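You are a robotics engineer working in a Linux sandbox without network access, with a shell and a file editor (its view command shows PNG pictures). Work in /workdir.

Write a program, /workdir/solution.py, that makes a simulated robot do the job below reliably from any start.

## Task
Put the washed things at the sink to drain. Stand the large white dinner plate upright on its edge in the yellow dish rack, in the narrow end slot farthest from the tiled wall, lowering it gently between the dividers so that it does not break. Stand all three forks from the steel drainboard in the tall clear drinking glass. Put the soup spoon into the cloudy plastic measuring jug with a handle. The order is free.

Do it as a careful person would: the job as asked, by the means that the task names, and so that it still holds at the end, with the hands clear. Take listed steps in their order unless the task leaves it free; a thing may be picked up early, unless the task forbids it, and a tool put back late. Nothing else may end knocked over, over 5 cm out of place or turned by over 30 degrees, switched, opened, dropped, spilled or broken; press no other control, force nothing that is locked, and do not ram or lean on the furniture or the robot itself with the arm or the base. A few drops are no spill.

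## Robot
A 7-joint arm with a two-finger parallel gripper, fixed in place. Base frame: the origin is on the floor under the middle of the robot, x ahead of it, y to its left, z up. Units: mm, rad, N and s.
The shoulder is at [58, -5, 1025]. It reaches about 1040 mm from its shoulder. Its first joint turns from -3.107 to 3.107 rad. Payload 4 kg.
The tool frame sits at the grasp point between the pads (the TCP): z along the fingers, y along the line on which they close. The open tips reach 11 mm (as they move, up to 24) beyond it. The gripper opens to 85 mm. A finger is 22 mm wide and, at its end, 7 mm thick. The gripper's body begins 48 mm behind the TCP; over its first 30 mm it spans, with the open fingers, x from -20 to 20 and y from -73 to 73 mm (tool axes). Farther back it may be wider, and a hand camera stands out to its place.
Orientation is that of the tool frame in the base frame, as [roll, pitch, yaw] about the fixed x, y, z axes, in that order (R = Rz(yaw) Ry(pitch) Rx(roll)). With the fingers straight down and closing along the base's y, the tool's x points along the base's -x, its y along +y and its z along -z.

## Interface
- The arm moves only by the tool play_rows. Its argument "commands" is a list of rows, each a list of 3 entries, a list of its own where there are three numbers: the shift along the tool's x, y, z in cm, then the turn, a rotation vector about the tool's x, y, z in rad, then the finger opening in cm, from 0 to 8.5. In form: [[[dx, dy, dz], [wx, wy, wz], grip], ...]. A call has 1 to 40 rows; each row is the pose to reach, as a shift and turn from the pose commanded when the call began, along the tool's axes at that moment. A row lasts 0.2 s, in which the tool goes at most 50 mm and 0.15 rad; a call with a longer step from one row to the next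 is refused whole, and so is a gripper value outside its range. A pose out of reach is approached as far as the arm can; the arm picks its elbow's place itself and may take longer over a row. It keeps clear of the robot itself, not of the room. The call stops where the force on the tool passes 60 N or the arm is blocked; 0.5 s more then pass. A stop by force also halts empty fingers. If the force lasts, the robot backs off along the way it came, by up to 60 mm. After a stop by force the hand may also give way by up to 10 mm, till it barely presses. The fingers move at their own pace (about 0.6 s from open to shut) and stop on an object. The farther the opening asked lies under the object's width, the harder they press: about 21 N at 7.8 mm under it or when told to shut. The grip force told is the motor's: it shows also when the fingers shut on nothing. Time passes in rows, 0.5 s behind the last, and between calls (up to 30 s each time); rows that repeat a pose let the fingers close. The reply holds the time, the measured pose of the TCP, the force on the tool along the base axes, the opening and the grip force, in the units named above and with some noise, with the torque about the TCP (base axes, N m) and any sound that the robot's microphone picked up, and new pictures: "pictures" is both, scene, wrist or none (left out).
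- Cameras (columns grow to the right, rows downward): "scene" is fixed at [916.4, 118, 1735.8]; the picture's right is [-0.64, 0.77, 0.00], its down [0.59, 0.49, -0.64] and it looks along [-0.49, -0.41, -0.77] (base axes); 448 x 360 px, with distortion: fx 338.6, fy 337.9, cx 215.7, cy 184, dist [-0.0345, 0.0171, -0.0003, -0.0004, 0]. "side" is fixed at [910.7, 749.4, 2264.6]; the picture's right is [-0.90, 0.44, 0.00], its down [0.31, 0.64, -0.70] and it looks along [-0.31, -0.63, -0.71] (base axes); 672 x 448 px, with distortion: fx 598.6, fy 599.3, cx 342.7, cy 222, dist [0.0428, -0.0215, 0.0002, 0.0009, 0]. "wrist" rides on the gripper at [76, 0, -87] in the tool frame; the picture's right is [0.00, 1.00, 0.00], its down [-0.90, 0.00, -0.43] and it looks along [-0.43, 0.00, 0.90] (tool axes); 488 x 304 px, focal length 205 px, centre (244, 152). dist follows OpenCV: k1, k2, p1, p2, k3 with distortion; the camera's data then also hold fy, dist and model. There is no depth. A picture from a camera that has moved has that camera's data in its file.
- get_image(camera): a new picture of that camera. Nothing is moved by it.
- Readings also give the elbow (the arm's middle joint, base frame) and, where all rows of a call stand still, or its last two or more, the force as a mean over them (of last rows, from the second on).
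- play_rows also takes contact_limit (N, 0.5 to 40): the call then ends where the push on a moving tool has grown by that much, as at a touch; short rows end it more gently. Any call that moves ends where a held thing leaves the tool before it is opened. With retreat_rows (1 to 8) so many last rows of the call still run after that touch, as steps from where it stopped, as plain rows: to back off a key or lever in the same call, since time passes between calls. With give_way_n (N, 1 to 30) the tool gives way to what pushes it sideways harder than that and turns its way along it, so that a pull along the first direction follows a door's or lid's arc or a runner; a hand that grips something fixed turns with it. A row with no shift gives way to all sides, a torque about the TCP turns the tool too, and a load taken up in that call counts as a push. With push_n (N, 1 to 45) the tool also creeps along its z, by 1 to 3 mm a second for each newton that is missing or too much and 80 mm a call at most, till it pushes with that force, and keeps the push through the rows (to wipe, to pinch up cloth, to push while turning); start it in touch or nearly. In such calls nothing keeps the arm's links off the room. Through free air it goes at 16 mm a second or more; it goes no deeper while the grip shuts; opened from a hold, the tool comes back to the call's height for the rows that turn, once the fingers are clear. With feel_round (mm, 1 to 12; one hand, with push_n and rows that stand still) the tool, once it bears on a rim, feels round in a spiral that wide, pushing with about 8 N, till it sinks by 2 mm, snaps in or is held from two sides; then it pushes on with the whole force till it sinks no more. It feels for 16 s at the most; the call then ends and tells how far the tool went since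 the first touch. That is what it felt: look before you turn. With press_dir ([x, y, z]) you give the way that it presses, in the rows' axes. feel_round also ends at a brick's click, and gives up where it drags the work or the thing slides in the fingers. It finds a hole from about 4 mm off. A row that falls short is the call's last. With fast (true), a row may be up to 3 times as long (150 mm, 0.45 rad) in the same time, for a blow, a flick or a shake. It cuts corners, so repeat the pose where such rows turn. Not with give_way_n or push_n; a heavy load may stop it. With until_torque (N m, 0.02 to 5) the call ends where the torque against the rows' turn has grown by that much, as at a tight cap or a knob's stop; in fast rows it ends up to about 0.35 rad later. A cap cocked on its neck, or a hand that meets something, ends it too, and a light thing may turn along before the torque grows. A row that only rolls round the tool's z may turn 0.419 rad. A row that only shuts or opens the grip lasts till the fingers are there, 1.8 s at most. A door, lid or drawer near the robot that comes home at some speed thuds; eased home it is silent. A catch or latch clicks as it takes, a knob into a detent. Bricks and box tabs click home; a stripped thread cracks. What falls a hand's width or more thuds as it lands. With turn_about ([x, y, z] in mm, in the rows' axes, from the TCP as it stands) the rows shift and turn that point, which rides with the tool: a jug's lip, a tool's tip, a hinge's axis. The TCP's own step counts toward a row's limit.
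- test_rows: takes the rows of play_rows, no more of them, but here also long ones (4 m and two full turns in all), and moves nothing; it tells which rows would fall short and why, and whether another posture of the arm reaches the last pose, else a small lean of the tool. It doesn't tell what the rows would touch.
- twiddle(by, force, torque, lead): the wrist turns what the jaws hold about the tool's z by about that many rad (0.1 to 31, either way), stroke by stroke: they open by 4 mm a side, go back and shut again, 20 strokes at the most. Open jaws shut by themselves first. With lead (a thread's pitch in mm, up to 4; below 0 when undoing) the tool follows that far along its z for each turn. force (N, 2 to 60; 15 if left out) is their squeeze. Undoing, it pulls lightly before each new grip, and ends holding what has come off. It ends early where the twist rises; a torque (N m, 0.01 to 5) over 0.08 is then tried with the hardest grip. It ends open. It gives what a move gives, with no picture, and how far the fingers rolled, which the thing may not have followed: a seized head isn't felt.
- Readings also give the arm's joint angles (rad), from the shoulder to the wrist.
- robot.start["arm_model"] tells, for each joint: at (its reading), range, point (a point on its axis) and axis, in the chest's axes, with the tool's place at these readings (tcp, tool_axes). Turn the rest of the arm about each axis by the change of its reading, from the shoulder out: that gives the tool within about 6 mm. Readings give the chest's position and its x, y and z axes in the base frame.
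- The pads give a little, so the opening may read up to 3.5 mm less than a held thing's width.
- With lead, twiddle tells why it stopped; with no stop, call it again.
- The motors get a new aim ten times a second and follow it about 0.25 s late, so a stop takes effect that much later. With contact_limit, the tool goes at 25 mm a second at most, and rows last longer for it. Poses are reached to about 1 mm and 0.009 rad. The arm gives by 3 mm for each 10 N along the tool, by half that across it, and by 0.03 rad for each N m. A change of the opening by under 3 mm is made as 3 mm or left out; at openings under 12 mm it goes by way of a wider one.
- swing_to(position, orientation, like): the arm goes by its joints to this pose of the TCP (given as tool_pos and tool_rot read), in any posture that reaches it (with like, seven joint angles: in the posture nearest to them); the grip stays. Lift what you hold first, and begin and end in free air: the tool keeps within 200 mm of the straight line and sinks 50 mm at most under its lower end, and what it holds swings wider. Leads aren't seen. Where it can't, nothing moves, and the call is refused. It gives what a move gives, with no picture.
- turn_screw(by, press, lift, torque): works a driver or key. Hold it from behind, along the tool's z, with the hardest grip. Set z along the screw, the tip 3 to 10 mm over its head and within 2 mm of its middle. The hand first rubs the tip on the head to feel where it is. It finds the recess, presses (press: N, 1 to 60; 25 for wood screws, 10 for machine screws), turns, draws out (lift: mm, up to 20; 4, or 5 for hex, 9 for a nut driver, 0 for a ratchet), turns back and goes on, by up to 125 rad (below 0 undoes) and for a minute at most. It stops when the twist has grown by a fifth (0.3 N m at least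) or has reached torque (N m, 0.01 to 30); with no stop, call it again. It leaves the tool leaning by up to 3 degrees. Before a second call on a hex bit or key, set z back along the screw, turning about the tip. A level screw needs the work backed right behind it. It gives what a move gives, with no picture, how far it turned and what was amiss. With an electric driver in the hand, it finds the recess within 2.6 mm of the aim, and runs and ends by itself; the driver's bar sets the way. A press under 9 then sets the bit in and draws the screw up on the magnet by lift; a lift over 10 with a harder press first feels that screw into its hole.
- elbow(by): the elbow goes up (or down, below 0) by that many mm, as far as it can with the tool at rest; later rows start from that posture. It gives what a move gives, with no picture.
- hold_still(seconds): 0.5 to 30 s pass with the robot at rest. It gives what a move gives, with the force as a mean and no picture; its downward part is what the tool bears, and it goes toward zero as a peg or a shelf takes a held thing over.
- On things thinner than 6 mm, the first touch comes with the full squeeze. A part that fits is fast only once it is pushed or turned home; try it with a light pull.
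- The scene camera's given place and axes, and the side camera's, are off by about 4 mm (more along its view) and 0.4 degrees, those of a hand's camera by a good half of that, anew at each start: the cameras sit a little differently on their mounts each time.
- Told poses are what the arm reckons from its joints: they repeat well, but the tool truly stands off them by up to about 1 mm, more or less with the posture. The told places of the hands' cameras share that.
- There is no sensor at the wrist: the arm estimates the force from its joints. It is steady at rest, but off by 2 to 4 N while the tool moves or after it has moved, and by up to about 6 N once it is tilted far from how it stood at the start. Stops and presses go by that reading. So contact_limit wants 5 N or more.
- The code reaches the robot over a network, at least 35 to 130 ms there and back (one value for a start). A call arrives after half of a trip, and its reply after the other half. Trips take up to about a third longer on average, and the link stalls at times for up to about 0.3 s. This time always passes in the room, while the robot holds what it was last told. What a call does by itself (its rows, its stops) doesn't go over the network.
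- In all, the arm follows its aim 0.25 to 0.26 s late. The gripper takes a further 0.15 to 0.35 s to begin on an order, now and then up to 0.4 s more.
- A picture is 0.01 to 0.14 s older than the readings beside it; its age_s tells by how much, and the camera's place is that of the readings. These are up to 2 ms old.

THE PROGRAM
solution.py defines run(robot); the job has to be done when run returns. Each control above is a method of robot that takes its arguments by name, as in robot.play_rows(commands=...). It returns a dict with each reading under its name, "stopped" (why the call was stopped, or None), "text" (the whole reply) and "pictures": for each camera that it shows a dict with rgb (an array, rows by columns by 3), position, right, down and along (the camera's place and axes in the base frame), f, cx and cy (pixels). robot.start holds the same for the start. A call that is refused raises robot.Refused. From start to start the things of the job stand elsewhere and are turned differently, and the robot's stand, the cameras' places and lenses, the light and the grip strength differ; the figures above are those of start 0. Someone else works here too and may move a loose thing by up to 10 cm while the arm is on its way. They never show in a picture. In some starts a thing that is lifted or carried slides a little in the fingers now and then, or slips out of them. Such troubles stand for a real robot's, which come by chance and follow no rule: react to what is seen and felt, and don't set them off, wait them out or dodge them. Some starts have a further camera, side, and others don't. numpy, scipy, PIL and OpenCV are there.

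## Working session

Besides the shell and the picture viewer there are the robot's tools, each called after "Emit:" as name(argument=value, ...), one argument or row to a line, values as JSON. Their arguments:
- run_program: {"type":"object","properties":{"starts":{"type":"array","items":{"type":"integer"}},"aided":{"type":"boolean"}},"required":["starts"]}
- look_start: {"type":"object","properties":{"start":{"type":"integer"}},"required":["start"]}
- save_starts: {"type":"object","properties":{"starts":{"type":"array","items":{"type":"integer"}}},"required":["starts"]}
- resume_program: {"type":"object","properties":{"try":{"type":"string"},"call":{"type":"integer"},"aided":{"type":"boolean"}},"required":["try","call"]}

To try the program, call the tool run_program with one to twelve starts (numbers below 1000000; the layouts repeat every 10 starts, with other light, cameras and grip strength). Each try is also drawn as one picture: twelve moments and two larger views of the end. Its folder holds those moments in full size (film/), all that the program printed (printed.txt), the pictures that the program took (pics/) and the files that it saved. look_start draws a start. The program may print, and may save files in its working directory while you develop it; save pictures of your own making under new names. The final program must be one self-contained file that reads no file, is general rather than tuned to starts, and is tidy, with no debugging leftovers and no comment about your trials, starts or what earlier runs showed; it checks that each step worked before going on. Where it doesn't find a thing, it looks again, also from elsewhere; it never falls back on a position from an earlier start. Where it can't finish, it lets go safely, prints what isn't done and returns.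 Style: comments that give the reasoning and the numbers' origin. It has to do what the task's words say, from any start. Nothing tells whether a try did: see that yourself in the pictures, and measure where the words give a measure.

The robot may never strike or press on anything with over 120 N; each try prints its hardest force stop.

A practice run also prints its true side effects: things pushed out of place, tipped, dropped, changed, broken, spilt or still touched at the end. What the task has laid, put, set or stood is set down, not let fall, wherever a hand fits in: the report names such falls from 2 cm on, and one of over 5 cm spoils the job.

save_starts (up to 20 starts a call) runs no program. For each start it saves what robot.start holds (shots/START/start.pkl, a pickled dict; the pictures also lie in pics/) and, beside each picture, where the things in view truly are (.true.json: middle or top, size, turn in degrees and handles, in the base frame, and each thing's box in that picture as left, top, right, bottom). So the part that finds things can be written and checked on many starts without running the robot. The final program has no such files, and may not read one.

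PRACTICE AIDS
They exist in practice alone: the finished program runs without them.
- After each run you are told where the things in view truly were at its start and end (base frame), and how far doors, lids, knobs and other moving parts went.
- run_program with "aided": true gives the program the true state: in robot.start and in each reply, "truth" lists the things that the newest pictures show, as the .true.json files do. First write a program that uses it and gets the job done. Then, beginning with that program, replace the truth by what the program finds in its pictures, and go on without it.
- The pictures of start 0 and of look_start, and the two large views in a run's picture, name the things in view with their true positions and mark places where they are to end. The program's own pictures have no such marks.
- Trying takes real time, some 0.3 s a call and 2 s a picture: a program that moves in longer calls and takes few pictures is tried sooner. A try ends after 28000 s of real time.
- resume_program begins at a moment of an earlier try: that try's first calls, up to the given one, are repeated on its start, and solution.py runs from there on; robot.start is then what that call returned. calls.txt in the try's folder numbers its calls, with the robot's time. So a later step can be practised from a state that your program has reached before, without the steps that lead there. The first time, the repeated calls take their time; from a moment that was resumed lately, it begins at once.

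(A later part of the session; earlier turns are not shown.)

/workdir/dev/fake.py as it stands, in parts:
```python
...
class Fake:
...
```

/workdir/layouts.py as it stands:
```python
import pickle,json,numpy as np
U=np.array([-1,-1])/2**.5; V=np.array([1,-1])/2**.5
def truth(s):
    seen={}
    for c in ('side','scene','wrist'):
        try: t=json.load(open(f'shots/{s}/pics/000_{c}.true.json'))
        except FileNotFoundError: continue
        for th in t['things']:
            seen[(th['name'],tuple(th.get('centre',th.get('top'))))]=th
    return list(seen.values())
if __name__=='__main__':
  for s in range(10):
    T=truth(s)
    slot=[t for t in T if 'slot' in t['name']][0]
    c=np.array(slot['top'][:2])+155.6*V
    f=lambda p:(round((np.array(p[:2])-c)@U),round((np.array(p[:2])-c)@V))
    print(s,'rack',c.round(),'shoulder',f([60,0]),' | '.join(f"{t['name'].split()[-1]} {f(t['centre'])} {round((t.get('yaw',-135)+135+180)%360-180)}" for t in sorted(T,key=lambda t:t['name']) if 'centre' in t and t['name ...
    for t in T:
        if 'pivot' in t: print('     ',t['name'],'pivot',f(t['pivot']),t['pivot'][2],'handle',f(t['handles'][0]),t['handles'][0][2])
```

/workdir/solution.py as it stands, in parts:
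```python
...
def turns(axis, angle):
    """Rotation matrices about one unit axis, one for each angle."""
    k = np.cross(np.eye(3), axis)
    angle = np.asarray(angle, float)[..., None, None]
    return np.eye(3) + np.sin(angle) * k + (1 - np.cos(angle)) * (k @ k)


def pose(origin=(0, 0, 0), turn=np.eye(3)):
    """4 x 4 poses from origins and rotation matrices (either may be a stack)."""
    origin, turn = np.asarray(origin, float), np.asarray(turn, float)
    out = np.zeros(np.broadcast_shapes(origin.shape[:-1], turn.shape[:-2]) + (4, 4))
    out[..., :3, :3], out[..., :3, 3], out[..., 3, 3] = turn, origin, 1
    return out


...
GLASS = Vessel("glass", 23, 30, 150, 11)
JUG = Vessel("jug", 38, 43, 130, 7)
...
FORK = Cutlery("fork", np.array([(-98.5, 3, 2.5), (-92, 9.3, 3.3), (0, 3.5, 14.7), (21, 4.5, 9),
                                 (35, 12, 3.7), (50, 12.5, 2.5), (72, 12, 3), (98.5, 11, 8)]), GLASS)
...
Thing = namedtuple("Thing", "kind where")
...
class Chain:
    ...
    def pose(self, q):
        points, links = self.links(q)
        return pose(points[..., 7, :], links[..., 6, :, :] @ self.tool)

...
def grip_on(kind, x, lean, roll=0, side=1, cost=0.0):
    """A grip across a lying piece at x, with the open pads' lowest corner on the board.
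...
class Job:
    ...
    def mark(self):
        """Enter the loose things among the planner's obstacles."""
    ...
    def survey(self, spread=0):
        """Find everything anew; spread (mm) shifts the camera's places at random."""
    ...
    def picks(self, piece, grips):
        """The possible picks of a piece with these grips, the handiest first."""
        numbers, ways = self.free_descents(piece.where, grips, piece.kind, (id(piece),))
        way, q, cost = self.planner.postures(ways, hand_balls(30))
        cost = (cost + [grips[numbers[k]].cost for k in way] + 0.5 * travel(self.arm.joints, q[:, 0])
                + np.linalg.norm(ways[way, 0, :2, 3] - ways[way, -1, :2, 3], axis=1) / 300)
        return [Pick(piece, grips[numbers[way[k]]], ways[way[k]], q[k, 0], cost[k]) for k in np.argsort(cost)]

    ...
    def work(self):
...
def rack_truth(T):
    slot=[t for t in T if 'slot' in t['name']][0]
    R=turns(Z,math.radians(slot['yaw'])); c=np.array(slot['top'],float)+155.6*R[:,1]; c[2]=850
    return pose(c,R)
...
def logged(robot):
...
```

Emit:
run_program(
  starts=[26,27,28,29,30,32,35],
  aided=true,
)

```text
start 26: the program ran to its end; ended at 351 s after 196 calls; force stops 0; side effects: none; picture: runs/010_start26/film.png
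truly, at the start (base frame, mm): dinner plate middle [594.0, -212.0, 945.0], turned -135.0 degrees; dish rack's front slot top [580.0, -45.0, 861.0], turned -135.0 degrees; fork middle [307.0, -555.0, 857.0], turned -136.0 degrees; tall glass middle [331.0, -230.0, 925.0], turned -6.0 degrees; fork middle [309.0, -448.0, 857.0], turned -135.0 degrees; fork middle [263.0, -402.0, 857.0], turned -135.0 degrees; soup spoon middle [219.0, -354.0, 857.0], turned -135.0 degrees; measuring jug middle [490.0, -543.0, 915.0], turned 57.0 degrees
truly, at the end (base frame, mm): dinner plate middle [588.0, -64.0, 975.0], turned 55.0 degrees; dish rack's front slot top [580.0, -45.0, 861.0], turned -135.0 degrees; fork middle [346.0, -226.0, 956.0], turned -166.0 degrees; tall glass middle [331.0, -230.0, 925.0], turned -6.0 degrees; fork middle [339.0, -229.0, 956.0], turned -166.0 degrees; fork middle [330.0, -231.0, 956.0], turned -166.0 degrees; soup spoon middle [525.0, -529.0, 944.0], turned 153.0 degrees; measuring jug middle [491.0, -543.0, 915.0], turned 57.0 degrees; dish rack middle [691.0, -155.0, 900.0], turned -135.0 degrees
truly, parts that move: spray gun lever turns from 0 (shut) to 11 (open) degrees: -0 at the start, -0 to -0 on the way, -0 at the end; mixer tap lever turns from 0 (shut) to 48 (open) degrees: 0 at the start, 0 to 0 on the way, 0 at the end; dishwasher hood turns from 0 (shut) to 56 (open) degrees: -0 at the start, -0 to -0 on the way, -0 at the end
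92.  200.]
  [107] t185 take gap 22.8 at [ 471. -192.   49.]
  [109] t189 take/feel_board STOP stopped in row 9: the force on the tool changed by as much as was aske F [0.3, 0.9, 1.0] z 24.0 gap 22.8
  [111] t190 take gap 22.8 at [ 471. -193.   25.]
  [122] t219 take gap 29.0 at [ 445. -112.  199.]
        NEW spoon [ 513. -128.    7.] yaw -13 tilt 0 z [ 0. 15.]
  [124] t226 take gap 29.0 at [ 445. -112.   50.]
  [126] t230 take/feel_board STOP stopped in row 9: the force on the tool changed by as much as was aske F [-0.3, 0.4, 1.6] z 25.1 gap 29.0
  [128] t231 take gap 29.0 at [ 444. -113.   26.]
  [131] t236 check_seat gap 16.1 at [ 445. -112.  200.] held spoon true-believed [-0.2 -0.6  1.1] tilt 0 foot 173.0
  [134] t241 stow/peer gap 16.1 at [386. 128. 272.] held spoon true-believed [-0.9 -0.2  1. ] tilt 54 foot 147.0
  [137] t245 stow/check_seat gap 16.1 at [390. 121. 393.] held spoon true-believed [-0.   0.4  1.3] tilt 86 foot 224.0
  [139] t248 stow gap 16.1 at [390. 123. 310.] held spoon true-believed [0.3 0.3 2. ] tilt 84 foot 140.0
  [141] t252 stow gap 16.1 at [386. 135. 231.] held spoon true-believed [-0.5  0.2  1.6] tilt 78 foot 61.0
  [144] t258 stow gap 16.1 at [385. 141. 174.] held spoon true-believed [0.4 0.5 1.8] tilt 75 foot 5.0
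  [147] t262 stow gap 30.1 at [398.  93. 243.]
        NEW spoon [381. 148.  94.] yaw -72 tilt 73 z [ -2. 190.]
  [151] t268 survey gap 85.0 at [293.  54. 279.]
  [153] t271 survey gap 85.0 at [459.  56. 275.]
  [155] t274 survey gap 85.0 at [ 475. -150.  301.]
  [157] t276 survey gap 85.0 at [ 322. -156.  281.]
  [159] t279 survey gap 85.0 at [  75. -135.  306.]
  [164] t289 rack_plate gap 22.4 at [   3. -133.  233.]
  [166] t295 rack_plate gap 22.4 at [   3. -133.  123.]
  [168] t299 rack_plate gap 22.4 at [  28. -108.  101.]
  [172] t303 rack_plate/check_seat gap 3.5 at [  28. -109.  155.] held plate true-believed [-3.8 -4.8  1.8] tilt 6 foot 105.0
  [175] t318 rack_plate/check_seat gap 3.5 at [   1. -159.  365.] held plate true-believed [-5.  -2.5  1.1] tilt 89 foot 79.0
  [177] t320 rack_plate gap 3.5 at [   1. -159.  354.] held plate true-believed [-5.  -2.6  1.3] tilt 89 foot 68.0
  [187] t339 rack_plate gap 3.5 at [   0. -159.  248.] held plate true-believed [-4.8 -1.   1.1] tilt 89 foot -38.0
  [192] t346 rack_plate gap 50.0 at [   0. -192.  308.]
        NEW plate [   8. -137.  125.] yaw -170 tilt 77 z [-43. 293.]
  [196] t351 rack_plate/peer gap 85.0 at [ -51. -230.  184.]
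END t 351.2 calls 196 cpu 14

start 27: the program ran to its end; ended at 675 s after 369 calls; force stops 0; side effects: none; picture: runs/010_start27/film.png
truly, at the start (base frame, mm): dinner plate middle [558.0, -248.0, 945.0], turned -135.0 degrees; dish rack's front slot top [545.0, -81.0, 861.0], turned -135.0 degrees; fork middle [335.0, -629.0, 857.0], turned -66.0 degrees; tall glass middle [351.0, -343.0, 925.0], turned 8.0 degrees; fork middle [427.0, -441.0, 857.0], turned 76.0 degrees; fork middle [227.0, -437.0, 857.0], turned -135.0 degrees; soup spoon middle [183.0, -390.0, 857.0], turned -135.0 degrees; measuring jug middle [534.0, -558.0, 915.0], turned -153.0 degrees; hood casing middle [-98.0, -787.0, 1208.0], slid to -0.0 (shut 0.0, open 420.0); dishwasher hood middle [-81.0, -804.0, 1088.0], turned to -0.0 degrees (shut 0.0, open 56.0)
truly, at the end (base frame, mm): dinner plate middle [551.0, -101.0, 975.0], turned 55.0 degrees; dish rack's front slot top [545.0, -81.0, 861.0], turned -135.0 degrees; fork middle [348.0, -353.0, 954.0], turned 76.0 degrees; tall glass middle [351.0, -343.0, 925.0], turned 8.0 degrees; fork middle [309.0, -524.0, 857.0], turned 51.0 degrees; fork middle [225.0, -435.0, 857.0], turned -133.0 degrees; soup spoon middle [533.0, -579.0, 944.0], turned 164.0 degrees; measuring jug middle [534.0, -558.0, 915.0], turned -153.0 degrees; dish rack middle [655.0, -191.0, 900.0], turned -135.0 degrees
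truly, parts that move: hood casing slides from 0 (shut) to 420 (open) mm: -0 at the start, -0 to -0 on the way, -0 at the end; dishwasher hood turns from 0 (shut) to 56 (open) degrees: -0 at the start, -0 to -0 on the way, -0 at the end; spray gun lever turns from 0 (shut) to 11 (open) degrees: -0 at the start, -0 to -0 on the way, -0 at the end; mixer tap lever turns from 0 (shut) to 48 (open) degrees: 0 at the start, 0 to 0 on the way, 0 at the end
.3, -0.1, 0.9] z 28.3 gap 16.3
  [264] t479 take gap 16.7 at [334.  19.  30.]
  [275] t507 take gap 20.1 at [483.  -7. 200.]
        NEW fork [480.  -9.   7.] yaw -174 tilt 0 z [ 0. 15.]
  [277] t514 take gap 20.1 at [483.  -9.  49.]
  [279] t518 take/feel_board STOP stopped in row 9: the force on the tool changed by as much as was aske F [0.1, -1.1, 0.7] z 24.2 gap 20.1
  [281] t519 take gap 20.1 at [483.  -9.  25.]
Trying again, because the fingers have shut to 11 mm, which is not the fork's width.
  [288] t534 survey gap 84.7 at [279.  27. 264.]
  [290] t536 survey gap 84.7 at [442.  34. 267.]
  [292] t538 survey gap 84.7 at [ 450. -118.  262.]
  [294] t541 survey gap 84.7 at [ 307. -173.  281.]
  [296] t543 survey gap 84.7 at [  89. -146.  310.]
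  [300] t550 take gap 21.7 at [483.  -9. 199.]
  [302] t557 take gap 21.3 at [483.  -9.  49.]
  [304] t562 take/feel_board STOP stopped in row 10: the force on the tool changed by as much as was ask F [1.0, -1.1, 1.1] z 24.1 gap 21.3
  [306] t563 take gap 21.7 at [484.  -9.  25.]
Trying again, because the fingers have shut to 11 mm, which is not the fork's width.
  [313] t578 survey gap 84.7 at [263.  41. 264.]
  [315] t581 survey gap 84.7 at [483.  14. 281.]
  [317] t583 survey gap 84.7 at [ 481. -147.  292.]
  [319] t586 survey gap 84.7 at [ 290. -190.  281.]
  [321] t589 survey gap 84.7 at [  79. -158.  326.]
  [324] t591 survey gap 84.7 at [  56. -154.  314.]
  [326] t594 survey gap 84.7 at [ 284. -202.  268.]
  [329] t598 survey gap 84.7 at [ 471. -114.  263.]
  [331] t600 survey gap 85.1 at [460.  51. 272.]
  [333] t604 survey gap 84.7 at [249.  24. 253.]
  [337] t612 rack_plate gap 22.4 at [   3. -134.  233.]
  [339] t618 rack_plate gap 22.4 at [   2. -133.  123.]
  [341] t622 rack_plate gap 22.4 at [  28. -108.  101.]
  [345] t626 rack_plate/check_seat gap 4.6 at [  27. -109.  156.] held plate true-believed [-3.9 -3.4  1.4] tilt 5 foot 108.0
  [348] t643 rack_plate/check_seat gap 4.2 at [  -0. -159.  365.] held plate true-believed [-3.8 -2.3 -0.2] tilt 89 foot 79.0
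  [350] t644 rack_plate gap 4.2 at [   0. -160.  354.] held plate true-believed [-4.3 -2.   1. ] tilt 89 foot 68.0
  [360] t662 rack_plate gap 3.4 at [   0. -160.  248.] held plate true-believed [-4.1 -1.   0.4] tilt 88 foot -38.0
  [365] t670 rack_plate gap 50.2 at [  -0. -192.  308.]
        NEW plate [  10. -137.  125.] yaw -170 tilt 77 z [-43. 294.]
  [369] t675 rack_plate/peer gap 85.1 at [ -49. -229.  180.]
END t 675.0 calls 369 cpu 27

start 28: the program ran to its end; ended at 490 s after 254 calls; force stops 0; side effects: none; picture: runs/010_start28/film.png
truly, at the start (base frame, mm): dinner plate middle [558.0, -248.0, 945.0], turned -135.0 degrees; dish rack's front slot top [545.0, -80.0, 861.0], turned -135.0 degrees; fork middle [345.0, -707.0, 857.0], turned 83.0 degrees; tall glass middle [289.0, -273.0, 925.0], turned 167.0 degrees; fork middle [398.0, -417.0, 857.0], turned 43.0 degrees; fork middle [293.0, -439.0, 857.0], turned 54.0 degrees; soup spoon middle [183.0, -390.0, 857.0], turned -135.0 degrees; measuring jug middle [520.0, -599.0, 915.0], turned 156.0 degrees
truly, at the end (base frame, mm): dinner plate middle [552.0, -100.0, 975.0], turned 55.0 degrees; dish rack's front slot top [545.0, -81.0, 861.0], turned -135.0 degrees; fork middle [291.0, -270.0, 956.0], turned 68.0 degrees; tall glass middle [288.0, -273.0, 925.0], turned 168.0 degrees; fork middle [288.0, -288.0, 956.0], turned 98.0 degrees; fork middle [283.0, -281.0, 955.0], turned 97.0 degrees; soup spoon middle [518.0, -598.0, 944.0], turned 155.0 degrees; measuring jug middle [520.0, -598.0, 915.0], turned 156.0 degrees; dish rack middle [655.0, -191.0, 900.0], turned -135.0 degrees
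truly, parts that move: spray gun lever turns from 0 (shut) to 11 (open) degrees: -0 at the start, -0 to -0 on the way, -0 at the end; mixer tap lever turns from 0 (shut) to 48 (open) degrees: 0 at the start, 0 to 0 on the way, 0 at the end; dishwasher hood turns from 0 (shut) to 56 (open) degrees: -0 at the start, -0 to -0 on the way, -0 at the end; hood casing slides from 0 (shut) to 420 (open) mm: -0 at the start, -0 to -0 on the way, -0 at the end
rvey gap 84.8 at [288.  22. 279.]
  [162] t323 survey gap 84.8 at [453.  22. 276.]
  [164] t325 survey gap 84.8 at [ 490. -110.  282.]
  [167] t330 survey gap 84.8 at [ 315. -205.  290.]
  [169] t332 survey gap 84.8 at [ 103. -199.  308.]
  [172] t337 take gap 28.3 at [380. -83. 200.]
  [174] t344 take gap 28.3 at [380. -83.  50.]
  [176] t348 take/feel_board STOP stopped in row 9: the force on the tool changed by as much as was aske F [-1.2, 1.1, -0.5] z 24.9 gap 28.3
  [178] t349 take gap 28.3 at [380. -83.  26.]
  [181] t354 check_seat gap 15.6 at [379. -83. 200.] held fork true-believed [ 0.3  0.6 -0. ] tilt 0 foot 174.0
  [183] t356 stow/peer gap 15.2 at [295. -85. 242.] held fork true-believed [-2.7  0.   1. ] tilt 17 foot 171.0
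  [188] t366 stow/check_seat gap 15.2 at [ 305. -208.  395.] held fork true-believed [-3.1 -0.6  1. ] tilt 90 foot 226.0
  [190] t369 stow gap 15.2 at [ 306. -208.  331.] held fork true-believed [-3.4  0.3  1.5] tilt 89 foot 163.0
  [192] t373 stow gap 15.2 at [ 310. -206.  245.] held fork true-believed [-1.3 -0.1 -0.4] tilt 83 foot 76.0
  [195] t379 stow gap 15.2 at [ 312. -204.  191.] held fork true-believed [-1.4 -0.  -2.1] tilt 80 foot 22.0
  [198] t383 stow gap 30.0 at [ 269. -229.  260.]
        NEW fork [ 314. -201.  106.] yaw -157 tilt 83 z [  7. 205.]
        NEW fork [ 327. -199.  105.] yaw -128 tilt 82 z [  7. 204.]
  [205] t398 survey gap 85.2 at [  77. -172.  308.]
  [207] t400 survey gap 85.2 at [ 305. -176.  269.]
  [210] t405 survey gap 85.2 at [ 470. -205.  270.]
  [213] t410 survey gap 85.2 at [440.  21. 259.]
  [215] t413 survey gap 85.2 at [288.  41. 269.]
  [222] t430 rack_plate gap 22.0 at [   3. -134.  233.]
  [224] t435 rack_plate gap 22.0 at [   3. -133.  123.]
  [226] t439 rack_plate gap 22.0 at [  29. -108.  100.]
  [230] t444 rack_plate/check_seat gap 4.0 at [  28. -108.  156.] held plate true-believed [-3.6 -3.3  1.5] tilt 5 foot 108.0
  [233] t459 rack_plate/check_seat gap 4.0 at [  -0. -159.  365.] held plate true-believed [-3.  -2.7  0.3] tilt 89 foot 79.0
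  [235] t460 rack_plate gap 4.0 at [   0. -159.  354.] held plate true-believed [-4.1 -2.3  0.2] tilt 89 foot 68.0
  [245] t478 rack_plate gap 3.6 at [  -0. -159.  248.] held plate true-believed [-3.5 -1.6  0.4] tilt 88 foot -38.0
  [250] t485 rack_plate gap 50.1 at [   0. -192.  308.]
        NEW plate [   9. -137.  125.] yaw -170 tilt 77 z [-43. 294.]
  [254] t490 rack_plate/peer gap 85.2 at [ -18. -245.  185.]
END t 490.0 calls 254 cpu 21

start 29: the program ran to its end; ended at 606 s after 330 calls; force stops 0; side effects: none; picture: runs/010_start29/film.png
truly, at the start (base frame, mm): dinner plate middle [558.0, -248.0, 945.0], turned -135.0 degrees; dish rack's front slot top [545.0, -80.0, 861.0], turned -135.0 degrees; fork middle [347.0, -757.0, 857.0], turned -35.0 degrees; tall glass middle [369.0, -344.0, 925.0], turned -34.0 degrees; fork middle [482.0, -549.0, 857.0], turned 9.0 degrees; fork middle [202.0, -460.0, 857.0], turned -126.0 degrees; soup spoon middle [183.0, -390.0, 857.0], turned -135.0 degrees; measuring jug middle [303.0, -523.0, 915.0], turned 44.0 degrees
truly, at the end (base frame, mm): dinner plate middle [551.0, -101.0, 975.0], turned 55.0 degrees; dish rack's front slot top [545.0, -81.0, 861.0], turned -135.0 degrees; fork middle [330.0, -789.0, 857.0], turned -35.0 degrees; tall glass middle [369.0, -344.0, 925.0], turned -34.0 degrees; fork middle [378.0, -345.0, 954.0], turned 171.0 degrees; fork middle [247.0, -488.0, 857.0], turned -120.0 degrees; soup spoon middle [339.0, -519.0, 945.0], turned 139.0 degrees; measuring jug middle [303.0, -523.0, 915.0], turned 44.0 degrees; dish rack middle [655.0, -191.0, 900.0], turned -135.0 degrees
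truly, parts that move: spray gun lever turns from 0 (shut) to 11 (open) degrees: -0 at the start, -0 to -0 on the way, -0 at the end; mixer tap lever turns from 0 (shut) to 48 (open) degrees: 0 at the start, 0 to 0 on the way, 0 at the end; dishwasher hood turns from 0 (shut) to 56 (open) degrees: -0 at the start, -0 to -0 on the way, 0 at the end; hood casing slides from 0 (shut) to 420 (open) mm: -0 at the start, -0 to -0 on the way, -0 at the end
 take gap 16.4 at [632. 180.  55.]
  [243] t466 take/feel_board STOP stopped in row 11: the force on the tool changed by as much as was ask F [-0.9, 2.3, 0.9] z 29.5 gap 16.4
  [245] t467 take gap 16.4 at [632. 182.  31.]
  [247] t470 take STOP stopped in row 5: the held thing left the tool; the commanded pose is  F [-0.2, 0.8, 1.2] z 68.7 gap 0.0
Trying again, because the fork has slipped out of the fingers.
  [252] t483 survey gap 85.2 at [252.  42. 270.]
        NEW fork [653. 194.   7.] yaw 100 tilt 177 z [-6. 20.]
  [254] t486 survey gap 85.2 at [451.  46. 273.]
  [256] t488 survey gap 85.2 at [ 466. -131.  279.]
  [258] t490 survey gap 85.2 at [ 346. -151.  278.]
  [260] t492 survey gap 85.2 at [ 102. -116.  332.]
Trying again, because the hand cannot get at the cutlery that is left.
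  [263] t495 survey gap 85.2 at [  86. -159.  328.]
  [265] t498 survey gap 85.2 at [ 335. -168.  278.]
  [267] t501 survey gap 85.2 at [ 512. -134.  290.]
  [269] t504 survey gap 85.2 at [443.  55. 280.]
  [271] t506 survey gap 85.2 at [255.  51. 261.]
Trying again, because the hand cannot get at the cutlery that is left.
  [274] t511 survey gap 85.2 at [ 100. -128.  322.]
  [276] t513 survey gap 85.2 at [ 319. -204.  277.]
  [278] t516 survey gap 85.2 at [ 470. -109.  287.]
  [280] t519 survey gap 85.2 at [457.  33. 275.]
  [282] t521 survey gap 85.2 at [264.  17. 262.]
  [285] t524 survey gap 85.2 at [  65. -178.  305.]
  [287] t526 survey gap 85.2 at [ 301. -225.  260.]
  [290] t530 survey gap 85.2 at [ 495. -169.  295.]
  [292] t533 survey gap 85.2 at [475.  48. 275.]
  [294] t536 survey gap 85.2 at [277.  15. 264.]
  [298] t545 rack_plate gap 22.0 at [   3. -133.  234.]
  [300] t550 rack_plate gap 22.0 at [   3. -133.  123.]
  [302] t554 rack_plate gap 22.0 at [  28. -108.  101.]
  [306] t559 rack_plate/check_seat gap 3.6 at [  28. -108.  156.] held plate true-believed [-3.7 -3.7  1.8] tilt 5 foot 109.0
  [309] t574 rack_plate/check_seat gap 3.6 at [   0. -159.  365.] held plate true-believed [-3.3 -2.5  1. ] tilt 90 foot 79.0
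  [311] t577 rack_plate gap 3.6 at [  -0. -160.  354.] held plate true-believed [-3.5 -1.9 -0.2] tilt 89 foot 68.0
  [321] t595 rack_plate gap 3.6 at [   0. -160.  248.] held plate true-believed [-3.1 -2.3  0.2] tilt 89 foot -38.0
  [326] t602 rack_plate gap 50.0 at [  -0. -192.  308.]
        NEW plate [  11. -137.  125.] yaw -170 tilt 77 z [-43. 293.]
  [330] t606 rack_plate/peer gap 85.2 at [ -45. -242.  203.]
END t 606.2 calls 330 cpu 25

start 30: the program ran to its end; ended at 684 s after 373 calls; force stops 0; side effects: none; picture: runs/010_start30/film.png
truly, at the start (base frame, mm): dinner plate middle [594.0, -283.0, 945.0], turned -135.0 degrees; dish rack's front slot top [580.0, -116.0, 861.0], turned -135.0 degrees; fork middle [322.0, -639.0, 857.0], turned 140.0 degrees; tall glass middle [422.0, -462.0, 925.0], turned 105.0 degrees; fork middle [214.0, -610.0, 857.0], turned 138.0 degrees; fork middle [266.0, -466.0, 857.0], turned 48.0 degrees; soup spoon middle [219.0, -425.0, 857.0], turned -135.0 degrees; measuring jug middle [515.0, -620.0, 915.0], turned -65.0 degrees
truly, at the end (base frame, mm): dinner plate middle [589.0, -134.0, 975.0], turned 55.0 degrees; dish rack's front slot top [580.0, -116.0, 861.0], turned -135.0 degrees; fork middle [422.0, -466.0, 955.0], turned 84.0 degrees; tall glass middle [422.0, -462.0, 925.0], turned 105.0 degrees; fork middle [200.0, -627.0, 857.0], turned 145.0 degrees; fork middle [422.0, -474.0, 955.0], turned 84.0 degrees; soup spoon middle [545.0, -660.0, 945.0], turned 149.0 degrees; measuring jug middle [516.0, -620.0, 915.0], turned -65.0 degrees; dish rack middle [691.0, -226.0, 900.0], turned -135.0 degrees
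truly, parts that move: spray gun lever turns from 0 (shut) to 11 (open) degrees: -0 at the start, -0 to -0 on the way, -0 at the end; mixer tap lever turns from 0 (shut) to 48 (open) degrees: 0 at the start, 0 to 0 on the way, 0 at the end; dishwasher hood turns from 0 (shut) to 56 (open) degrees: -0 at the start, -0 to -0 on the way, -0 at the end; hood casing slides from 0 (shut) to 420 (open) mm: -0 at the start, -0 to -0 on the way, -0 at the end
5.3 at [ 327. -194.  290.]
  [275] t508 survey gap 85.3 at [  93. -126.  314.]
  [281] t521 take gap 16.0 at [576. -70. 200.]
  [283] t528 take gap 16.0 at [623. -60.  53.]
  [285] t532 take/feel_board STOP stopped in row 10: the force on the tool changed by as much as was ask F [-2.3, 1.6, 0.6] z 27.0 gap 16.0
  [287] t533 take gap 16.0 at [623. -60.  28.]
Trying again, because the fingers have shut to 12 mm, which is not the fork's width.
  [295] t550 survey gap 85.3 at [348.  -9. 267.]
  [297] t553 survey gap 85.3 at [507. -19. 260.]
  [299] t555 survey gap 85.3 at [ 507. -215.  248.]
  [301] t557 survey gap 85.3 at [ 368. -221.  288.]
  [303] t559 survey gap 85.3 at [ 179. -199.  303.]
  [307] t566 take gap 16.7 at [576. -70. 200.]
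  [309] t573 take gap 16.7 at [623. -61.  52.]
  [311] t577 take/feel_board STOP stopped in row 8: the force on the tool changed by as much as was aske F [-2.6, 1.9, 2.3] z 27.3 gap 16.7
  [313] t578 take gap 16.7 at [624. -61.  28.]
Trying again, because the fingers have shut to 11 mm, which is not the fork's width.
  [321] t595 survey gap 85.3 at [329. -11. 272.]
        NEW fork [630. -63.   7.] yaw -80 tilt 0 z [ 0. 15.]
  [323] t598 survey gap 85.3 at [529.  16. 271.]
  [325] t602 survey gap 85.3 at [ 503. -182.  248.]
  [327] t604 survey gap 85.3 at [ 361. -241.  254.]
  [329] t606 survey gap 85.3 at [ 157. -172.  282.]
  [332] t609 survey gap 85.3 at [ 135. -166.  284.]
  [334] t611 survey gap 85.3 at [ 360. -240.  258.]
  [336] t614 survey gap 85.3 at [ 467. -225.  247.]
  [338] t617 survey gap 85.3 at [508.   4. 253.]
  [340] t620 survey gap 85.3 at [324.  -2. 249.]
  [344] t626 rack_plate gap 21.8 at [   3. -134.  233.]
  [346] t632 rack_plate gap 21.8 at [   1. -133.  124.]
  [348] t636 rack_plate gap 21.8 at [  28. -108.  101.]
  [352] t641 rack_plate/check_seat gap 3.7 at [  28. -108.  156.] held plate true-believed [-3.8 -4.1  6. ] tilt 6 foot 104.0
  [355] t656 rack_plate/check_seat gap 3.7 at [  -0. -159.  365.] held plate true-believed [-3.8 -1.8  7.6] tilt 89 foot 73.0
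  [357] t657 rack_plate gap 3.7 at [  -0. -160.  354.] held plate true-believed [-4.2 -2.9  7.3] tilt 89 foot 63.0
  [364] t670 rack_plate gap 3.7 at [  -0. -159.  253.] held plate true-believed [-4.3 -1.8  7. ] tilt 88 foot -38.0
  [369] t677 rack_plate gap 50.0 at [   0. -192.  314.]
        NEW plate [   6. -137.  125.] yaw -170 tilt 77 z [-43. 293.]
  [373] t684 rack_plate/peer gap 85.3 at [ -19. -250.  188.]
END t 683.5 calls 373 cpu 23

start 32: the program ran to its end; ended at 694 s after 386 calls; force stops 0; side effects: none; picture: runs/010_start32/film.png
truly, at the start (base frame, mm): dinner plate middle [558.0, -248.0, 945.0], turned -135.0 degrees; dish rack's front slot top [545.0, -80.0, 861.0], turned -135.0 degrees; fork middle [472.0, -601.0, 857.0], turned -79.0 degrees; tall glass middle [332.0, -283.0, 925.0], turned 122.0 degrees; fork middle [254.0, -450.0, 857.0], turned 41.0 degrees; fork middle [154.0, -555.0, 857.0], turned -48.0 degrees; soup spoon middle [183.0, -390.0, 857.0], turned -135.0 degrees; measuring jug middle [638.0, -575.0, 915.0], turned 134.0 degrees
truly, at the end (base frame, mm): dinner plate middle [553.0, -99.0, 975.0], turned 55.0 degrees; dish rack's front slot top [545.0, -80.0, 861.0], turned -135.0 degrees; fork middle [346.0, -290.0, 956.0], turned 159.0 degrees; tall glass middle [332.0, -284.0, 925.0], turned 122.0 degrees; fork middle [338.0, -287.0, 956.0], turned 163.0 degrees; fork middle [153.0, -556.0, 857.0], turned -47.0 degrees; soup spoon middle [631.0, -564.0, 938.0], turned 145.0 degrees; measuring jug middle [638.0, -575.0, 915.0], turned 134.0 degrees; dish rack middle [655.0, -191.0, 900.0], turned -135.0 degrees
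truly, parts that move: spray gun lever turns from 0 (shut) to 11 (open) degrees: -0 at the start, -0 to -0 on the way, -0 at the end; dishwasher hood turns from 0 (shut) to 56 (open) degrees: -0 at the start, -0 to -0 on the way, -0 at the end; mixer tap lever turns from 0 (shut) to 48 (open) degrees: 0 at the start, 0 to 0 on the way, 0 at the end; hood casing slides from 0 (shut) to 420 (open) mm: -0 at the start, -0 to -0 on the way, -0 at the end
  25. 250.]
  [298] t545 survey gap 85.2 at [ 493. -200.  274.]
  [299] survey REFUSED it found no way there; nothing moved [-1.42 -0.08  0.01  1.78 -0.19  1.   -0.39] [-1.07 -0.42 -0.4   2.17  0.28  0.84 -0.79]
  [301] survey REFUSED it found no way there; nothing moved [-1.29 -0.24  0.04  1.95 -0.21  0.96  0.38] [-1.25 -0.39  0.    2.11 -0.26  0.91  1.17]
  [302] survey REFUSED it found no way there; nothing moved [-1.29 -0.24  0.04  1.95 -0.21  0.96  0.38] [-0.82 -0.3   0.02  2.06  0.21  0.98 -0.42]
  [303] survey REFUSED it found no way there; nothing moved [-1.29 -0.24  0.04  1.95 -0.21  0.96  0.38] [-1.06 -0.34 -0.02  1.98 -0.02  1.03 -0.02]
  [306] t554 survey gap 85.2 at [ 381. -236.  268.]
  [308] t556 survey gap 85.2 at [ 187. -174.  293.]
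  [314] t568 take gap 16.0 at [563. -98. 200.]
  [316] t575 take gap 16.0 at [610. -98.  53.]
  [318] t579 take/feel_board STOP stopped in row 9: the force on the tool changed by as much as was aske F [-1.0, 1.3, 2.6] z 27.3 gap 16.0
  [320] t580 take gap 16.0 at [610. -98.  28.]
Trying again, because the fingers have shut to 11 mm, which is not the fork's width.
  [327] t595 survey gap 85.2 at [261.  61. 268.]
  [329] t598 survey gap 85.2 at [481.  56. 289.]
  [331] t600 survey gap 85.2 at [ 505. -103.  282.]
  [334] t604 survey gap 85.2 at [ 313. -185.  268.]
  [337] t609 survey gap 85.2 at [ 127. -184.  298.]
  [340] t612 survey gap 85.2 at [ 110. -214.  295.]
  [342] t614 survey gap 85.2 at [ 324. -234.  267.]
  [346] t623 survey gap 85.2 at [ 542. -225.  267.]
  [348] t626 survey gap 85.2 at [519.  16. 260.]
  [350] t628 survey gap 85.2 at [335. -12. 258.]
  [354] t634 rack_plate gap 22.4 at [   4. -133.  233.]
  [356] t640 rack_plate gap 22.4 at [   4. -133.  123.]
  [358] t644 rack_plate gap 22.4 at [  29. -108.  100.]
  [362] t648 rack_plate/check_seat gap 3.6 at [  28. -109.  155.] held plate true-believed [-4.3 -4.4  2.1] tilt 5 foot 108.0
  [365] t663 rack_plate/check_seat gap 3.6 at [  -0. -160.  365.] held plate true-believed [-5.4 -1.5  0.9] tilt 89 foot 79.0
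  [367] t664 rack_plate gap 3.6 at [  -0. -160.  354.] held plate true-believed [-5.  -1.1  0.4] tilt 89 foot 68.0
  [377] t682 rack_plate gap 3.6 at [   0. -159.  248.] held plate true-believed [-5.4 -1.7  0.8] tilt 88 foot -38.0
  [382] t689 rack_plate gap 50.1 at [   0. -192.  308.]
        NEW plate [   8. -137.  125.] yaw -170 tilt 77 z [-43. 293.]
  [386] t694 rack_plate/peer gap 85.2 at [ -64. -244.  224.]
END t 693.6 calls 386 cpu 23

start 35: the program ran to its end; ended at 521 s after 319 calls; force stops 0; side effects: wet fork was dropped, not set down; picture: runs/010_start35/film.png
truly, at the start (base frame, mm): dinner plate middle [523.0, -283.0, 945.0], turned -135.0 degrees; dish rack's front slot top [510.0, -116.0, 861.0], turned -135.0 degrees; fork middle [284.0, -565.0, 857.0], turned -135.0 degrees; tall glass middle [329.0, -395.0, 925.0], turned -160.0 degrees; fork middle [238.0, -519.0, 857.0], turned -135.0 degrees; fork middle [73.0, -576.0, 857.0], turned 154.0 degrees; soup spoon middle [148.0, -425.0, 857.0], turned -135.0 degrees; measuring jug middle [305.0, -699.0, 915.0], turned 72.0 degrees; dish rack middle [620.0, -226.0, 900.0], turned -135.0 degrees
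truly, at the end (base frame, mm): dinner plate middle [517.0, -135.0, 975.0], turned 55.0 degrees; dish rack's front slot top [510.0, -116.0, 861.0], turned -135.0 degrees; fork middle [344.0, -398.0, 956.0], turned 167.0 degrees; tall glass middle [329.0, -395.0, 925.0], turned -160.0 degrees; fork middle [336.0, -396.0, 955.0], turned 167.0 degrees; fork middle [422.0, -473.0, 857.0], turned -60.0 degrees; soup spoon middle [330.0, -691.0, 944.0], turned 137.0 degrees; measuring jug middle [305.0, -699.0, 915.0], turned 72.0 degrees; dish rack middle [620.0, -226.0, 900.0], turned -135.0 degrees
truly, parts that move: spray gun lever turns from 0 (shut) to 11 (open) degrees: -0 at the start, -0 to -0 on the way, -0 at the end; mixer tap lever turns from 0 (shut) to 48 (open) degrees: 0 at the start, 0 to 0 on the way, 0 at the end; dishwasher hood turns from 0 (shut) to 56 (open) degrees: -0 at the start, -0 to -0 on the way, -0 at the end; hood casing slides from 0 (shut) to 420 (open) mm: -0 at the start, -0 to -0 on the way, -0 at the end
29.  262.]
  [234] t400 survey gap 85.0 at [524. -17. 261.]
  [236] t402 survey gap 85.0 at [371. -21. 269.]
Trying again, because the hand cannot get at the cutlery that is left.
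  [239] t405 survey gap 85.0 at [345.  14. 277.]
  [241] t407 survey gap 85.0 at [514.  -4. 267.]
  [243] t410 survey gap 85.0 at [ 500. -214.  252.]
  [245] t412 survey gap 85.0 at [ 367. -214.  277.]
  [246] survey REFUSED it found no way there; nothing moved [-1.27 -0.16  0.02  1.83 -0.18  1.08  1.13] [-1.13 -0.37  0.    2.12 -0.73  0.95  1.18]
  [248] t416 survey gap 85.0 at [ 200. -194.  299.]
Trying again, because the hand cannot get at the cutlery that is left.
  [251] t419 survey gap 85.0 at [ 162. -136.  295.]
  [253] t421 survey gap 85.0 at [ 366. -201.  282.]
  [255] t423 survey gap 85.0 at [ 528. -197.  262.]
  [257] t426 survey gap 85.0 at [524.  20. 270.]
  [259] t428 survey gap 85.0 at [397.   3. 259.]
Trying again, because the hand cannot get at the cutlery that is left.
  [262] t431 survey gap 85.0 at [346.  28. 280.]
  [264] t434 survey gap 85.0 at [512. -18. 257.]
  [266] t436 survey gap 85.0 at [ 516. -215.  266.]
  [267] survey REFUSED it found no way there; nothing moved [-1.67  0.04  0.1   1.73 -0.49  1.09  0.57] [-1.28 -0.34  0.    2.04 -0.2   0.93  1.18]
  [270] t441 survey gap 85.0 at [ 362. -230.  276.]
  [272] t443 survey gap 85.0 at [ 186. -180.  280.]
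  [275] t445 survey gap 85.0 at [ 168. -155.  293.]
  [277] t447 survey gap 85.0 at [ 392. -214.  275.]
  [279] t450 survey gap 85.0 at [ 530. -216.  263.]
  [281] t452 survey gap 85.0 at [522.  11. 264.]
  [283] t454 survey gap 85.0 at [351.  20. 274.]
  [287] t462 rack_plate gap 21.7 at [   3. -134.  233.]
  [289] t467 rack_plate gap 21.7 at [   3. -134.  123.]
  [291] t471 rack_plate gap 21.7 at [  28. -109.  101.]
  [295] t475 rack_plate/check_seat gap 3.5 at [  28. -109.  156.] held plate true-believed [-4.6 -3.9  2.6] tilt 5 foot 107.0
  [298] t490 rack_plate/check_seat gap 3.5 at [  -0. -159.  364.] held plate true-believed [-4.4 -1.8  1.5] tilt 89 foot 78.0
  [300] t492 rack_plate gap 3.5 at [  -0. -160.  354.] held plate true-believed [-4.2 -1.6  0.6] tilt 89 foot 67.0
  [310] t509 rack_plate gap 3.5 at [   1. -159.  248.] held plate true-believed [-4.1 -1.8  0.9] tilt 88 foot -38.0
  [315] t516 rack_plate gap 50.4 at [   0. -192.  308.]
        NEW plate [   8. -137.  125.] yaw -170 tilt 77 z [-43. 294.]
  [319] t521 rack_plate/peer gap 85.0 at [ -51. -230.  183.]
END t 520.9 calls 319 cpu 21
```

```bash
cd /workdir; f(){ echo "--- $1"; grep -v "survey gap\|rack_plate\|stow gap\|feel_board STOP\|stow/\|survey REF" runs/$1/printed.txt | sed 's/stopped in row/row/; s/the force on the tool changed by as much as was aske\?/touch/' | cut -c1-130 | grep -v "take gap.* 200.\]\|take gap.* 199.\]\|take gap.* [45][0-9].\]" | tail -n +8 | head -$2; }; f 010_start27 34; f 010_start29 44; f 010_start35 30; f 010_start30 30
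```

```text
--- 010_start27
  [21] t35 take gap 29.3 at [ 407. -193.   27.]
  [24] t40 check_seat gap 16.0 at [ 406. -194.  200.] held spoon true-believed [-0.   0.1 -0.1] tilt 0 foot 172.0
        NEW spoon [361. 188.  94.] yaw -61 tilt 71 z [  0. 188.]
  [53] t97 take gap 29.6 at [511.  18.  26.]
  [56] t102 check_seat gap 15.6 at [511.  17. 200.] held fork true-believed [-0.1 -0.5  0.8] tilt 0 foot 173.0
        NEW fork [ 332. -103.  104.] yaw -149 tilt 77 z [  6. 202.]
  [85] t157 take gap 21.3 at [340.  17.  25.]
Trying again, because the fingers have shut to 11 mm, which is not the fork's width.
  [110] t202 take gap 16.7 at [ 474. -130.   27.]
Trying again, because the fingers have shut to 11 mm, which is not the fork's width.
  [136] t249 take gap 16.0 at [341.  17.  27.]
Trying again, because the fingers have shut to 11 mm, which is not the fork's width.
  [162] t294 take gap 16.0 at [ 474. -131.   27.]
Trying again, because the fingers have shut to 11 mm, which is not the fork's width.
  [187] t340 take gap 16.3 at [ 474. -132.   27.]
Trying again, because the fingers have shut to 11 mm, which is not the fork's width.
  [212] t384 take gap 16.3 at [ 474. -133.   27.]
Trying again, because the fingers have shut to 11 mm, which is not the fork's width.
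  [238] t433 take gap 16.7 at [ 475. -133.   28.]
Trying again, because the fingers have shut to 11 mm, which is not the fork's width.
        NEW fork [ 477. -132.    7.] yaw 2 tilt 0 z [ 0. 15.]
  [264] t479 take gap 16.7 at [334.  19.  30.]
        NEW fork [480.  -9.   7.] yaw -174 tilt 0 z [ 0. 15.]
  [281] t519 take gap 20.1 at [483.  -9.  25.]
Trying again, because the fingers have shut to 11 mm, which is not the fork's width.
  [306] t563 take gap 21.7 at [484.  -9.  25.]
Trying again, because the fingers have shut to 11 mm, which is not the fork's width.
        NEW plate [  10. -137.  125.] yaw -170 tilt 77 z [-43. 294.]
END t 675.0 calls 369 cpu 27
--- 010_start29
  [20] t32 take gap 29.1 at [ 404. -192.   26.]
  [23] t37 check_seat gap 15.6 at [ 405. -193.  200.] held spoon true-believed [-0.3 -0.  -0.1] tilt 0 foot 173.0
        NEW spoon [456.   9.  95.] yaw -86 tilt 73 z [ -1. 190.]
        NEW fork [499. -78.   7.] yaw 15 tilt 0 z [ 0. 15.]
Trying again, because the fork is no longer where it was.
  [70] t130 take gap 21.6 at [382. 127.  27.]
        NEW fork [409. 137.   7.] yaw 39 tilt 0 z [ 0. 15.]
  [88] t177 take gap 28.4 at [354.  93.  26.]
  [91] t182 check_seat gap 15.6 at [354.  92. 200.] held fork true-believed [ 0.1 -0.9  0.2] tilt 0 foot 174.0
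        NEW fork [305. -86. 104.] yaw -54 tilt 76 z [  6. 201.]
  [118] t231 take gap 16.4 at [615. 174.  30.]
Trying again, because the fingers have shut to 11 mm, which is not the fork's width.
  [143] t280 take gap 16.8 at [619. 176.  31.]
        NEW fork [622. 183.   7.] yaw 102 tilt 0 z [ 0. 15.]
Trying again, because the fingers have shut to 11 mm, which is not the fork's width.
        NEW fork [624. 185.   7.] yaw 104 tilt 0 z [ 0. 15.]
  [167] t325 take gap 16.8 at [619. 175.  30.]
  [169] t328 take STOP row 4: the held thing left the tool; the commanded pose is  F [-0.4, 1.4, 0.8] z 56.5 gap 0.0
Trying again, because the fork has slipped out of the fingers.
        NEW fork [631. 188.   7.] yaw 105 tilt 0 z [ 0. 15.]
  [192] t369 take gap 15.9 at [625. 178.  30.]
  [194] t372 take STOP row 3: the held thing left the tool; the commanded pose is  F [0.5, 0.2, 0.7] z 51.4 gap 0.0
Trying again, because the fork has slipped out of the fingers.
        NEW fork [635. 191.   7.] yaw 107 tilt 0 z [ 0. 15.]
  [219] t417 take gap 16.8 at [630. 181.  30.]
  [221] t420 take STOP row 3: the held thing left the tool; the commanded pose is  F [0.3, -0.3, 2.1] z 54.0 gap 0.0
Trying again, because the fork has slipped out of the fingers.
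  [245] t467 take gap 16.4 at [632. 182.  31.]
  [247] t470 take STOP row 5: the held thing left the tool; the commanded pose is  F [-0.2, 0.8, 1.2] z 68.7 gap 0.0
Trying again, because the fork has slipped out of the fingers.
        NEW fork [653. 194.   7.] yaw 100 tilt 177 z [-6. 20.]
Trying again, because the hand cannot get at the cutlery that is left.
Trying again, because the hand cannot get at the cutlery that is left.
        NEW plate [  11. -137.  125.] yaw -170 tilt 77 z [-43. 293.]
END t 606.2 calls 330 cpu 25
--- 010_start35
  [21] t32 take gap 29.0 at [ 404. -194.   26.]
  [24] t37 check_seat gap 15.7 at [ 405. -193.  200.] held spoon true-believed [-0.2 -0.1  0.1] tilt 1 foot 172.0
        NEW spoon [534. 124.  94.] yaw -88 tilt 73 z [ -1. 190.]
  [50] t80 take gap 30.1 at [410.   2.  27.]
  [53] t85 check_seat gap 15.7 at [410.   2. 200.] held fork true-believed [-0.2  0.1  0.3] tilt 0 foot 172.0
        NEW fork [317. -74. 106.] yaw -58 tilt 84 z [  7. 205.]
  [81] t133 take gap 16.8 at [474. -61.  27.]
Trying again, because the fingers have shut to 11 mm, which is not the fork's width.
  [107] t178 take gap 16.1 at [474. -63.  26.]
Trying again, because the fingers have shut to 11 mm, which is not the fork's width.
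        NEW fork [477. -66.   7.] yaw 2 tilt 0 z [ 0. 15.]
  [132] t221 take gap 16.1 at [474. -63.  27.]
Trying again, because the fingers have shut to 11 mm, which is not the fork's width.
  [158] t266 take gap 28.3 at [421. -68.  27.]
        NEW fork [ 455. -168.    7.] yaw 27 tilt 0 z [ 0. 15.]
  [176] t308 take gap 28.7 at [ 393. -201.   26.]
  [179] t313 check_seat gap 15.7 at [ 394. -199.  200.] held fork true-believed [ 0.4 -0.1  0.2] tilt 0 foot 173.0
        NEW fork [321. -81. 105.] yaw -58 tilt 81 z [  7. 204.]
  [206] t358 take gap 19.6 at [ 619. -108.   30.]
  [211] t372 lay_down STOP the held thing left the tool; the commanded pose is now the measured o F [3.4, -1.1, 0.5] z 339.2 gap 0
  [211] lay_down SOUND ['heard: thud, thud']
Trying again, because the fork has slipped out of the fingers.
        NEW fork [315.  35.   7.] yaw 75 tilt 0 z [ 0. 15.]
Trying again, because the hand cannot get at the cutlery that is left.
Trying again, because the hand cannot get at the cutlery that is left.
Trying again, because the hand cannot get at the cutlery that is left.
Trying again, because the hand cannot get at the cutlery that is left.
        NEW plate [   8. -137.  125.] yaw -170 tilt 77 z [-43. 294.]
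END t 520.9 calls 319 cpu 21
--- 010_start30
  [21] t33 take gap 29.2 at [ 404. -193.   27.]
  [24] t38 check_seat gap 16.0 at [ 405. -193.  200.] held spoon true-believed [-0.6 -0.8  0.4] tilt 0 foot 172.0
        NEW spoon [409. 204.  95.] yaw -76 tilt 73 z [ -1. 190.]
  [55] t99 take gap 27.5 at [ 531. -128.   26.]
  [57] t103 take STOP row 10: the held thing left the tool; the commanded pose is F [-0.8, 0.8, -1.1] z 134.4 gap 0.0
Trying again, because the fork has slipped out of the fingers.
        NEW fork [624. -63.   7.] yaw -75 tilt 0 z [ 0. 15.]
        NEW fork [ 500. -129.    7.] yaw -174 tilt 0 z [ 0. 15.]
  [79] t141 take gap 28.9 at [ 562. -123.   26.]
  [82] t146 check_seat gap 16.0 at [ 562. -122.  200.] held fork true-believed [ 0.4 -0.1  0.1] tilt 0 foot 173.0
        NEW fork [363. -18. 104.] yaw -141 tilt 76 z [  6. 201.]
  [111] t199 take gap 21.8 at [553.  30.  27.]
Trying again, because the fingers have shut to 11 mm, which is not the fork's width.
        NEW fork [537.  88.   7.] yaw -86 tilt 0 z [ 0. 15.]
Trying again, because the fork is no longer where it was.
  [156] t280 take gap 16.0 at [535.  86.  29.]
  [170] t319 take gap 29.2 at [524. -98. 201.]
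        NEW fork [ 565. -149.    7.] yaw -53 tilt 0 z [ 0. 15.]
  [176] t331 take gap 29.2 at [526. -98.  27.]
  [179] t336 check_seat gap 15.6 at [525. -97. 200.] held fork true-believed [ 0.3 -0.6  0.3] tilt 0 foot 173.0
        NEW fork [359. -20. 105.] yaw -141 tilt 79 z [  7. 203.]
        NEW fork [365. -14. 105.] yaw -141 tilt 80 z [  7. 203.]
  [207] t390 take gap 16.7 at [619. -61.  28.]
Trying again, because the fingers have shut to 11 mm, which is not the fork's width.
        NEW fork [627. -63.   7.] yaw -77 tilt 0 z [ 0. 15.]
  [233] t436 take gap 16.7 at [622. -61.  28.]
Trying again, because the fingers have shut to 11 mm, which is not the fork's width.
  [259] t482 take gap 16.3 at [622. -60.  28.]
Trying again, because the fingers have shut to 12 mm, which is not the fork's width.
  [287] t533 take gap 16.0 at [623. -60.  28.]
```

```bash
cd /workdir
cat > dev/off.py <<'E'
import sys; sys.path.insert(0,'/workdir/dev')
from fake import *
from solution import *
np.set_printoptions(suppress=True,linewidth=200,precision=2)
import io,contextlib
def job(n):
    f=Fake(n); S.RACK[0]=rack_truth(f.T)
    with contextlib.redirect_stdout(io.StringIO()):
        j=Job(logged(f)); j.survey()
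    return j
E
cat > t.py <<'E'
from dev.off import *
for n,at in ((0,None),(1,None),(2,None),(5,None),(9,None),(5,(315,35,75)),(9,(653,194,100)),(0,(640,-60,-80))):
    j=job(n); P=j.planner; j.stowed[GLASS]=2; j.stowed[JUG]=1; j.leaning[GLASS]=2.2
    p=max(j.pieces,key=lambda p:p.where[0,3]) if at is None else Thing(FORK,pose((*at[:2],0),turns(Z,math.radians(at[2]))))
    j.pieces=[p]; j.mark()
    print('== layout',n,p.where[:2,3],round(math.degrees(math.atan2(p.where[1,0],p.where[0,0]))))
    for x in (-75,-60,-30,0,45):
        out=[]
        for lean in (-45,-36,-27,-18,0,18,27,36,45):
            r=next((r for r in (0,5,-5,10,-10,15,-15,20,-20,25,-25,30,-30) if j.picks(p,[grip_on(FORK,x,lean,r,s) for s in (1,-1)])),None); out.append(r)
        print('  x',x,out)
E
time python3 t.py
```

```text
== layout 0 [608.11 -65.09] -87
  x -75 [15, 15, 15, 15, 15, None, None, None, None]
  x -60 [15, 15, 15, 15, 10, None, None, None, None]
  x -30 [20, 15, 15, 15, 15, None, None, None, None]
  x 0 [20, 20, 15, 15, 15, 25, None, None, None]
  x 45 [20, 20, 20, 20, 15, 20, 25, None, None]
== layout 1 [608.82 -54.48] 101
  x -75 [-30, -30, -20, -15, -20, -25, -30, -30, None]
  x -60 [-30, -25, -20, -15, -20, -25, -25, -30, None]
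  x -30 [None, -25, -25, -15, -15, -20, -25, -25, -30]
  x 0 [None, None, -25, -20, -15, -20, -20, -25, -25]
  x 45 [None, None, None, -25, -10, -15, -15, -20, -25]
== layout 2 [612.35 -96.2 ] 87
  x -75 [None, -25, -20, -15, -15, -15, -15, -15, -15]
  x -60 [None, -30, -25, -15, -15, -15, -15, -15, -15]
  x -30 [None, -30, -30, -15, -15, -15, -15, -15, -15]
  x 0 [None, None, -30, -20, -15, -15, -15, -15, -15]
  x 45 [None, None, None, -25, -15, -15, -15, -15, -15]
== layout 5 [ 634.27 -139.34] -71
  x -75 [None, None, 30, 25, 15, 25, None, None, None]
  x -60 [None, None, 30, 25, 15, 10, 30, None, None]
  x -30 [None, None, 30, 30, 20, 15, 15, None, None]
  x 0 [None, None, None, None, 25, 20, 15, None, None]
  x 45 [None, None, None, None, None, 25, 20, None, None]
== layout 9 [618.01 182.4 ] 100
  x -75 [None, None, None, None, -25, None, None, None, None]
  x -60 [None, None, None, None, -25, -20, None, None, None]
  x -30 [None, None, None, None, None, -20, -20, None, None]
  x 0 [None, None, None, None, None, -20, -20, -20, None]
  x 45 [None, None, None, None, None, -20, -15, -15, -20]
== layout 5 [315.  35.] 75
  x -75 [None, None, None, None, None, None, None, None, None]
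  x -60 [None, None, None, None, None, None, None, None, None]
  x -30 [None, None, None, None, None, None, None, None, None]
  x 0 [None, None, None, None, None, None, None, None, None]
  x 45 [None, None, None, None, None, None, None, None, None]
== layout 9 [653. 194.] 100
  x -75 [None, None, None, None, -30, None, None, None, None]
  x -60 [None, None, None, None, -30, None, None, None, None]
  x -30 [None, None, None, None, None, None, None, None, None]
  x 0 [None, None, None, None, None, -30, None, None, None]
  x 45 [None, None, None, None, None, -30, -25, -30, None]
== layout 0 [640. -60.] -80
  x -75 [30, 25, 25, 20, 15, None, None, None, None]
  x -60 [30, 30, 25, 20, 20, None, None, None, None]
  x -30 [None, 30, 30, 25, 20, None, None, None, None]
  x 0 [None, None, 30, 30, 25, 30, None, None, None]
  x 45 [None, None, None, 30, 30, 25, None, None, None]
real	0m32.306s
user	0m32.078s
sys	0m0.216s
```

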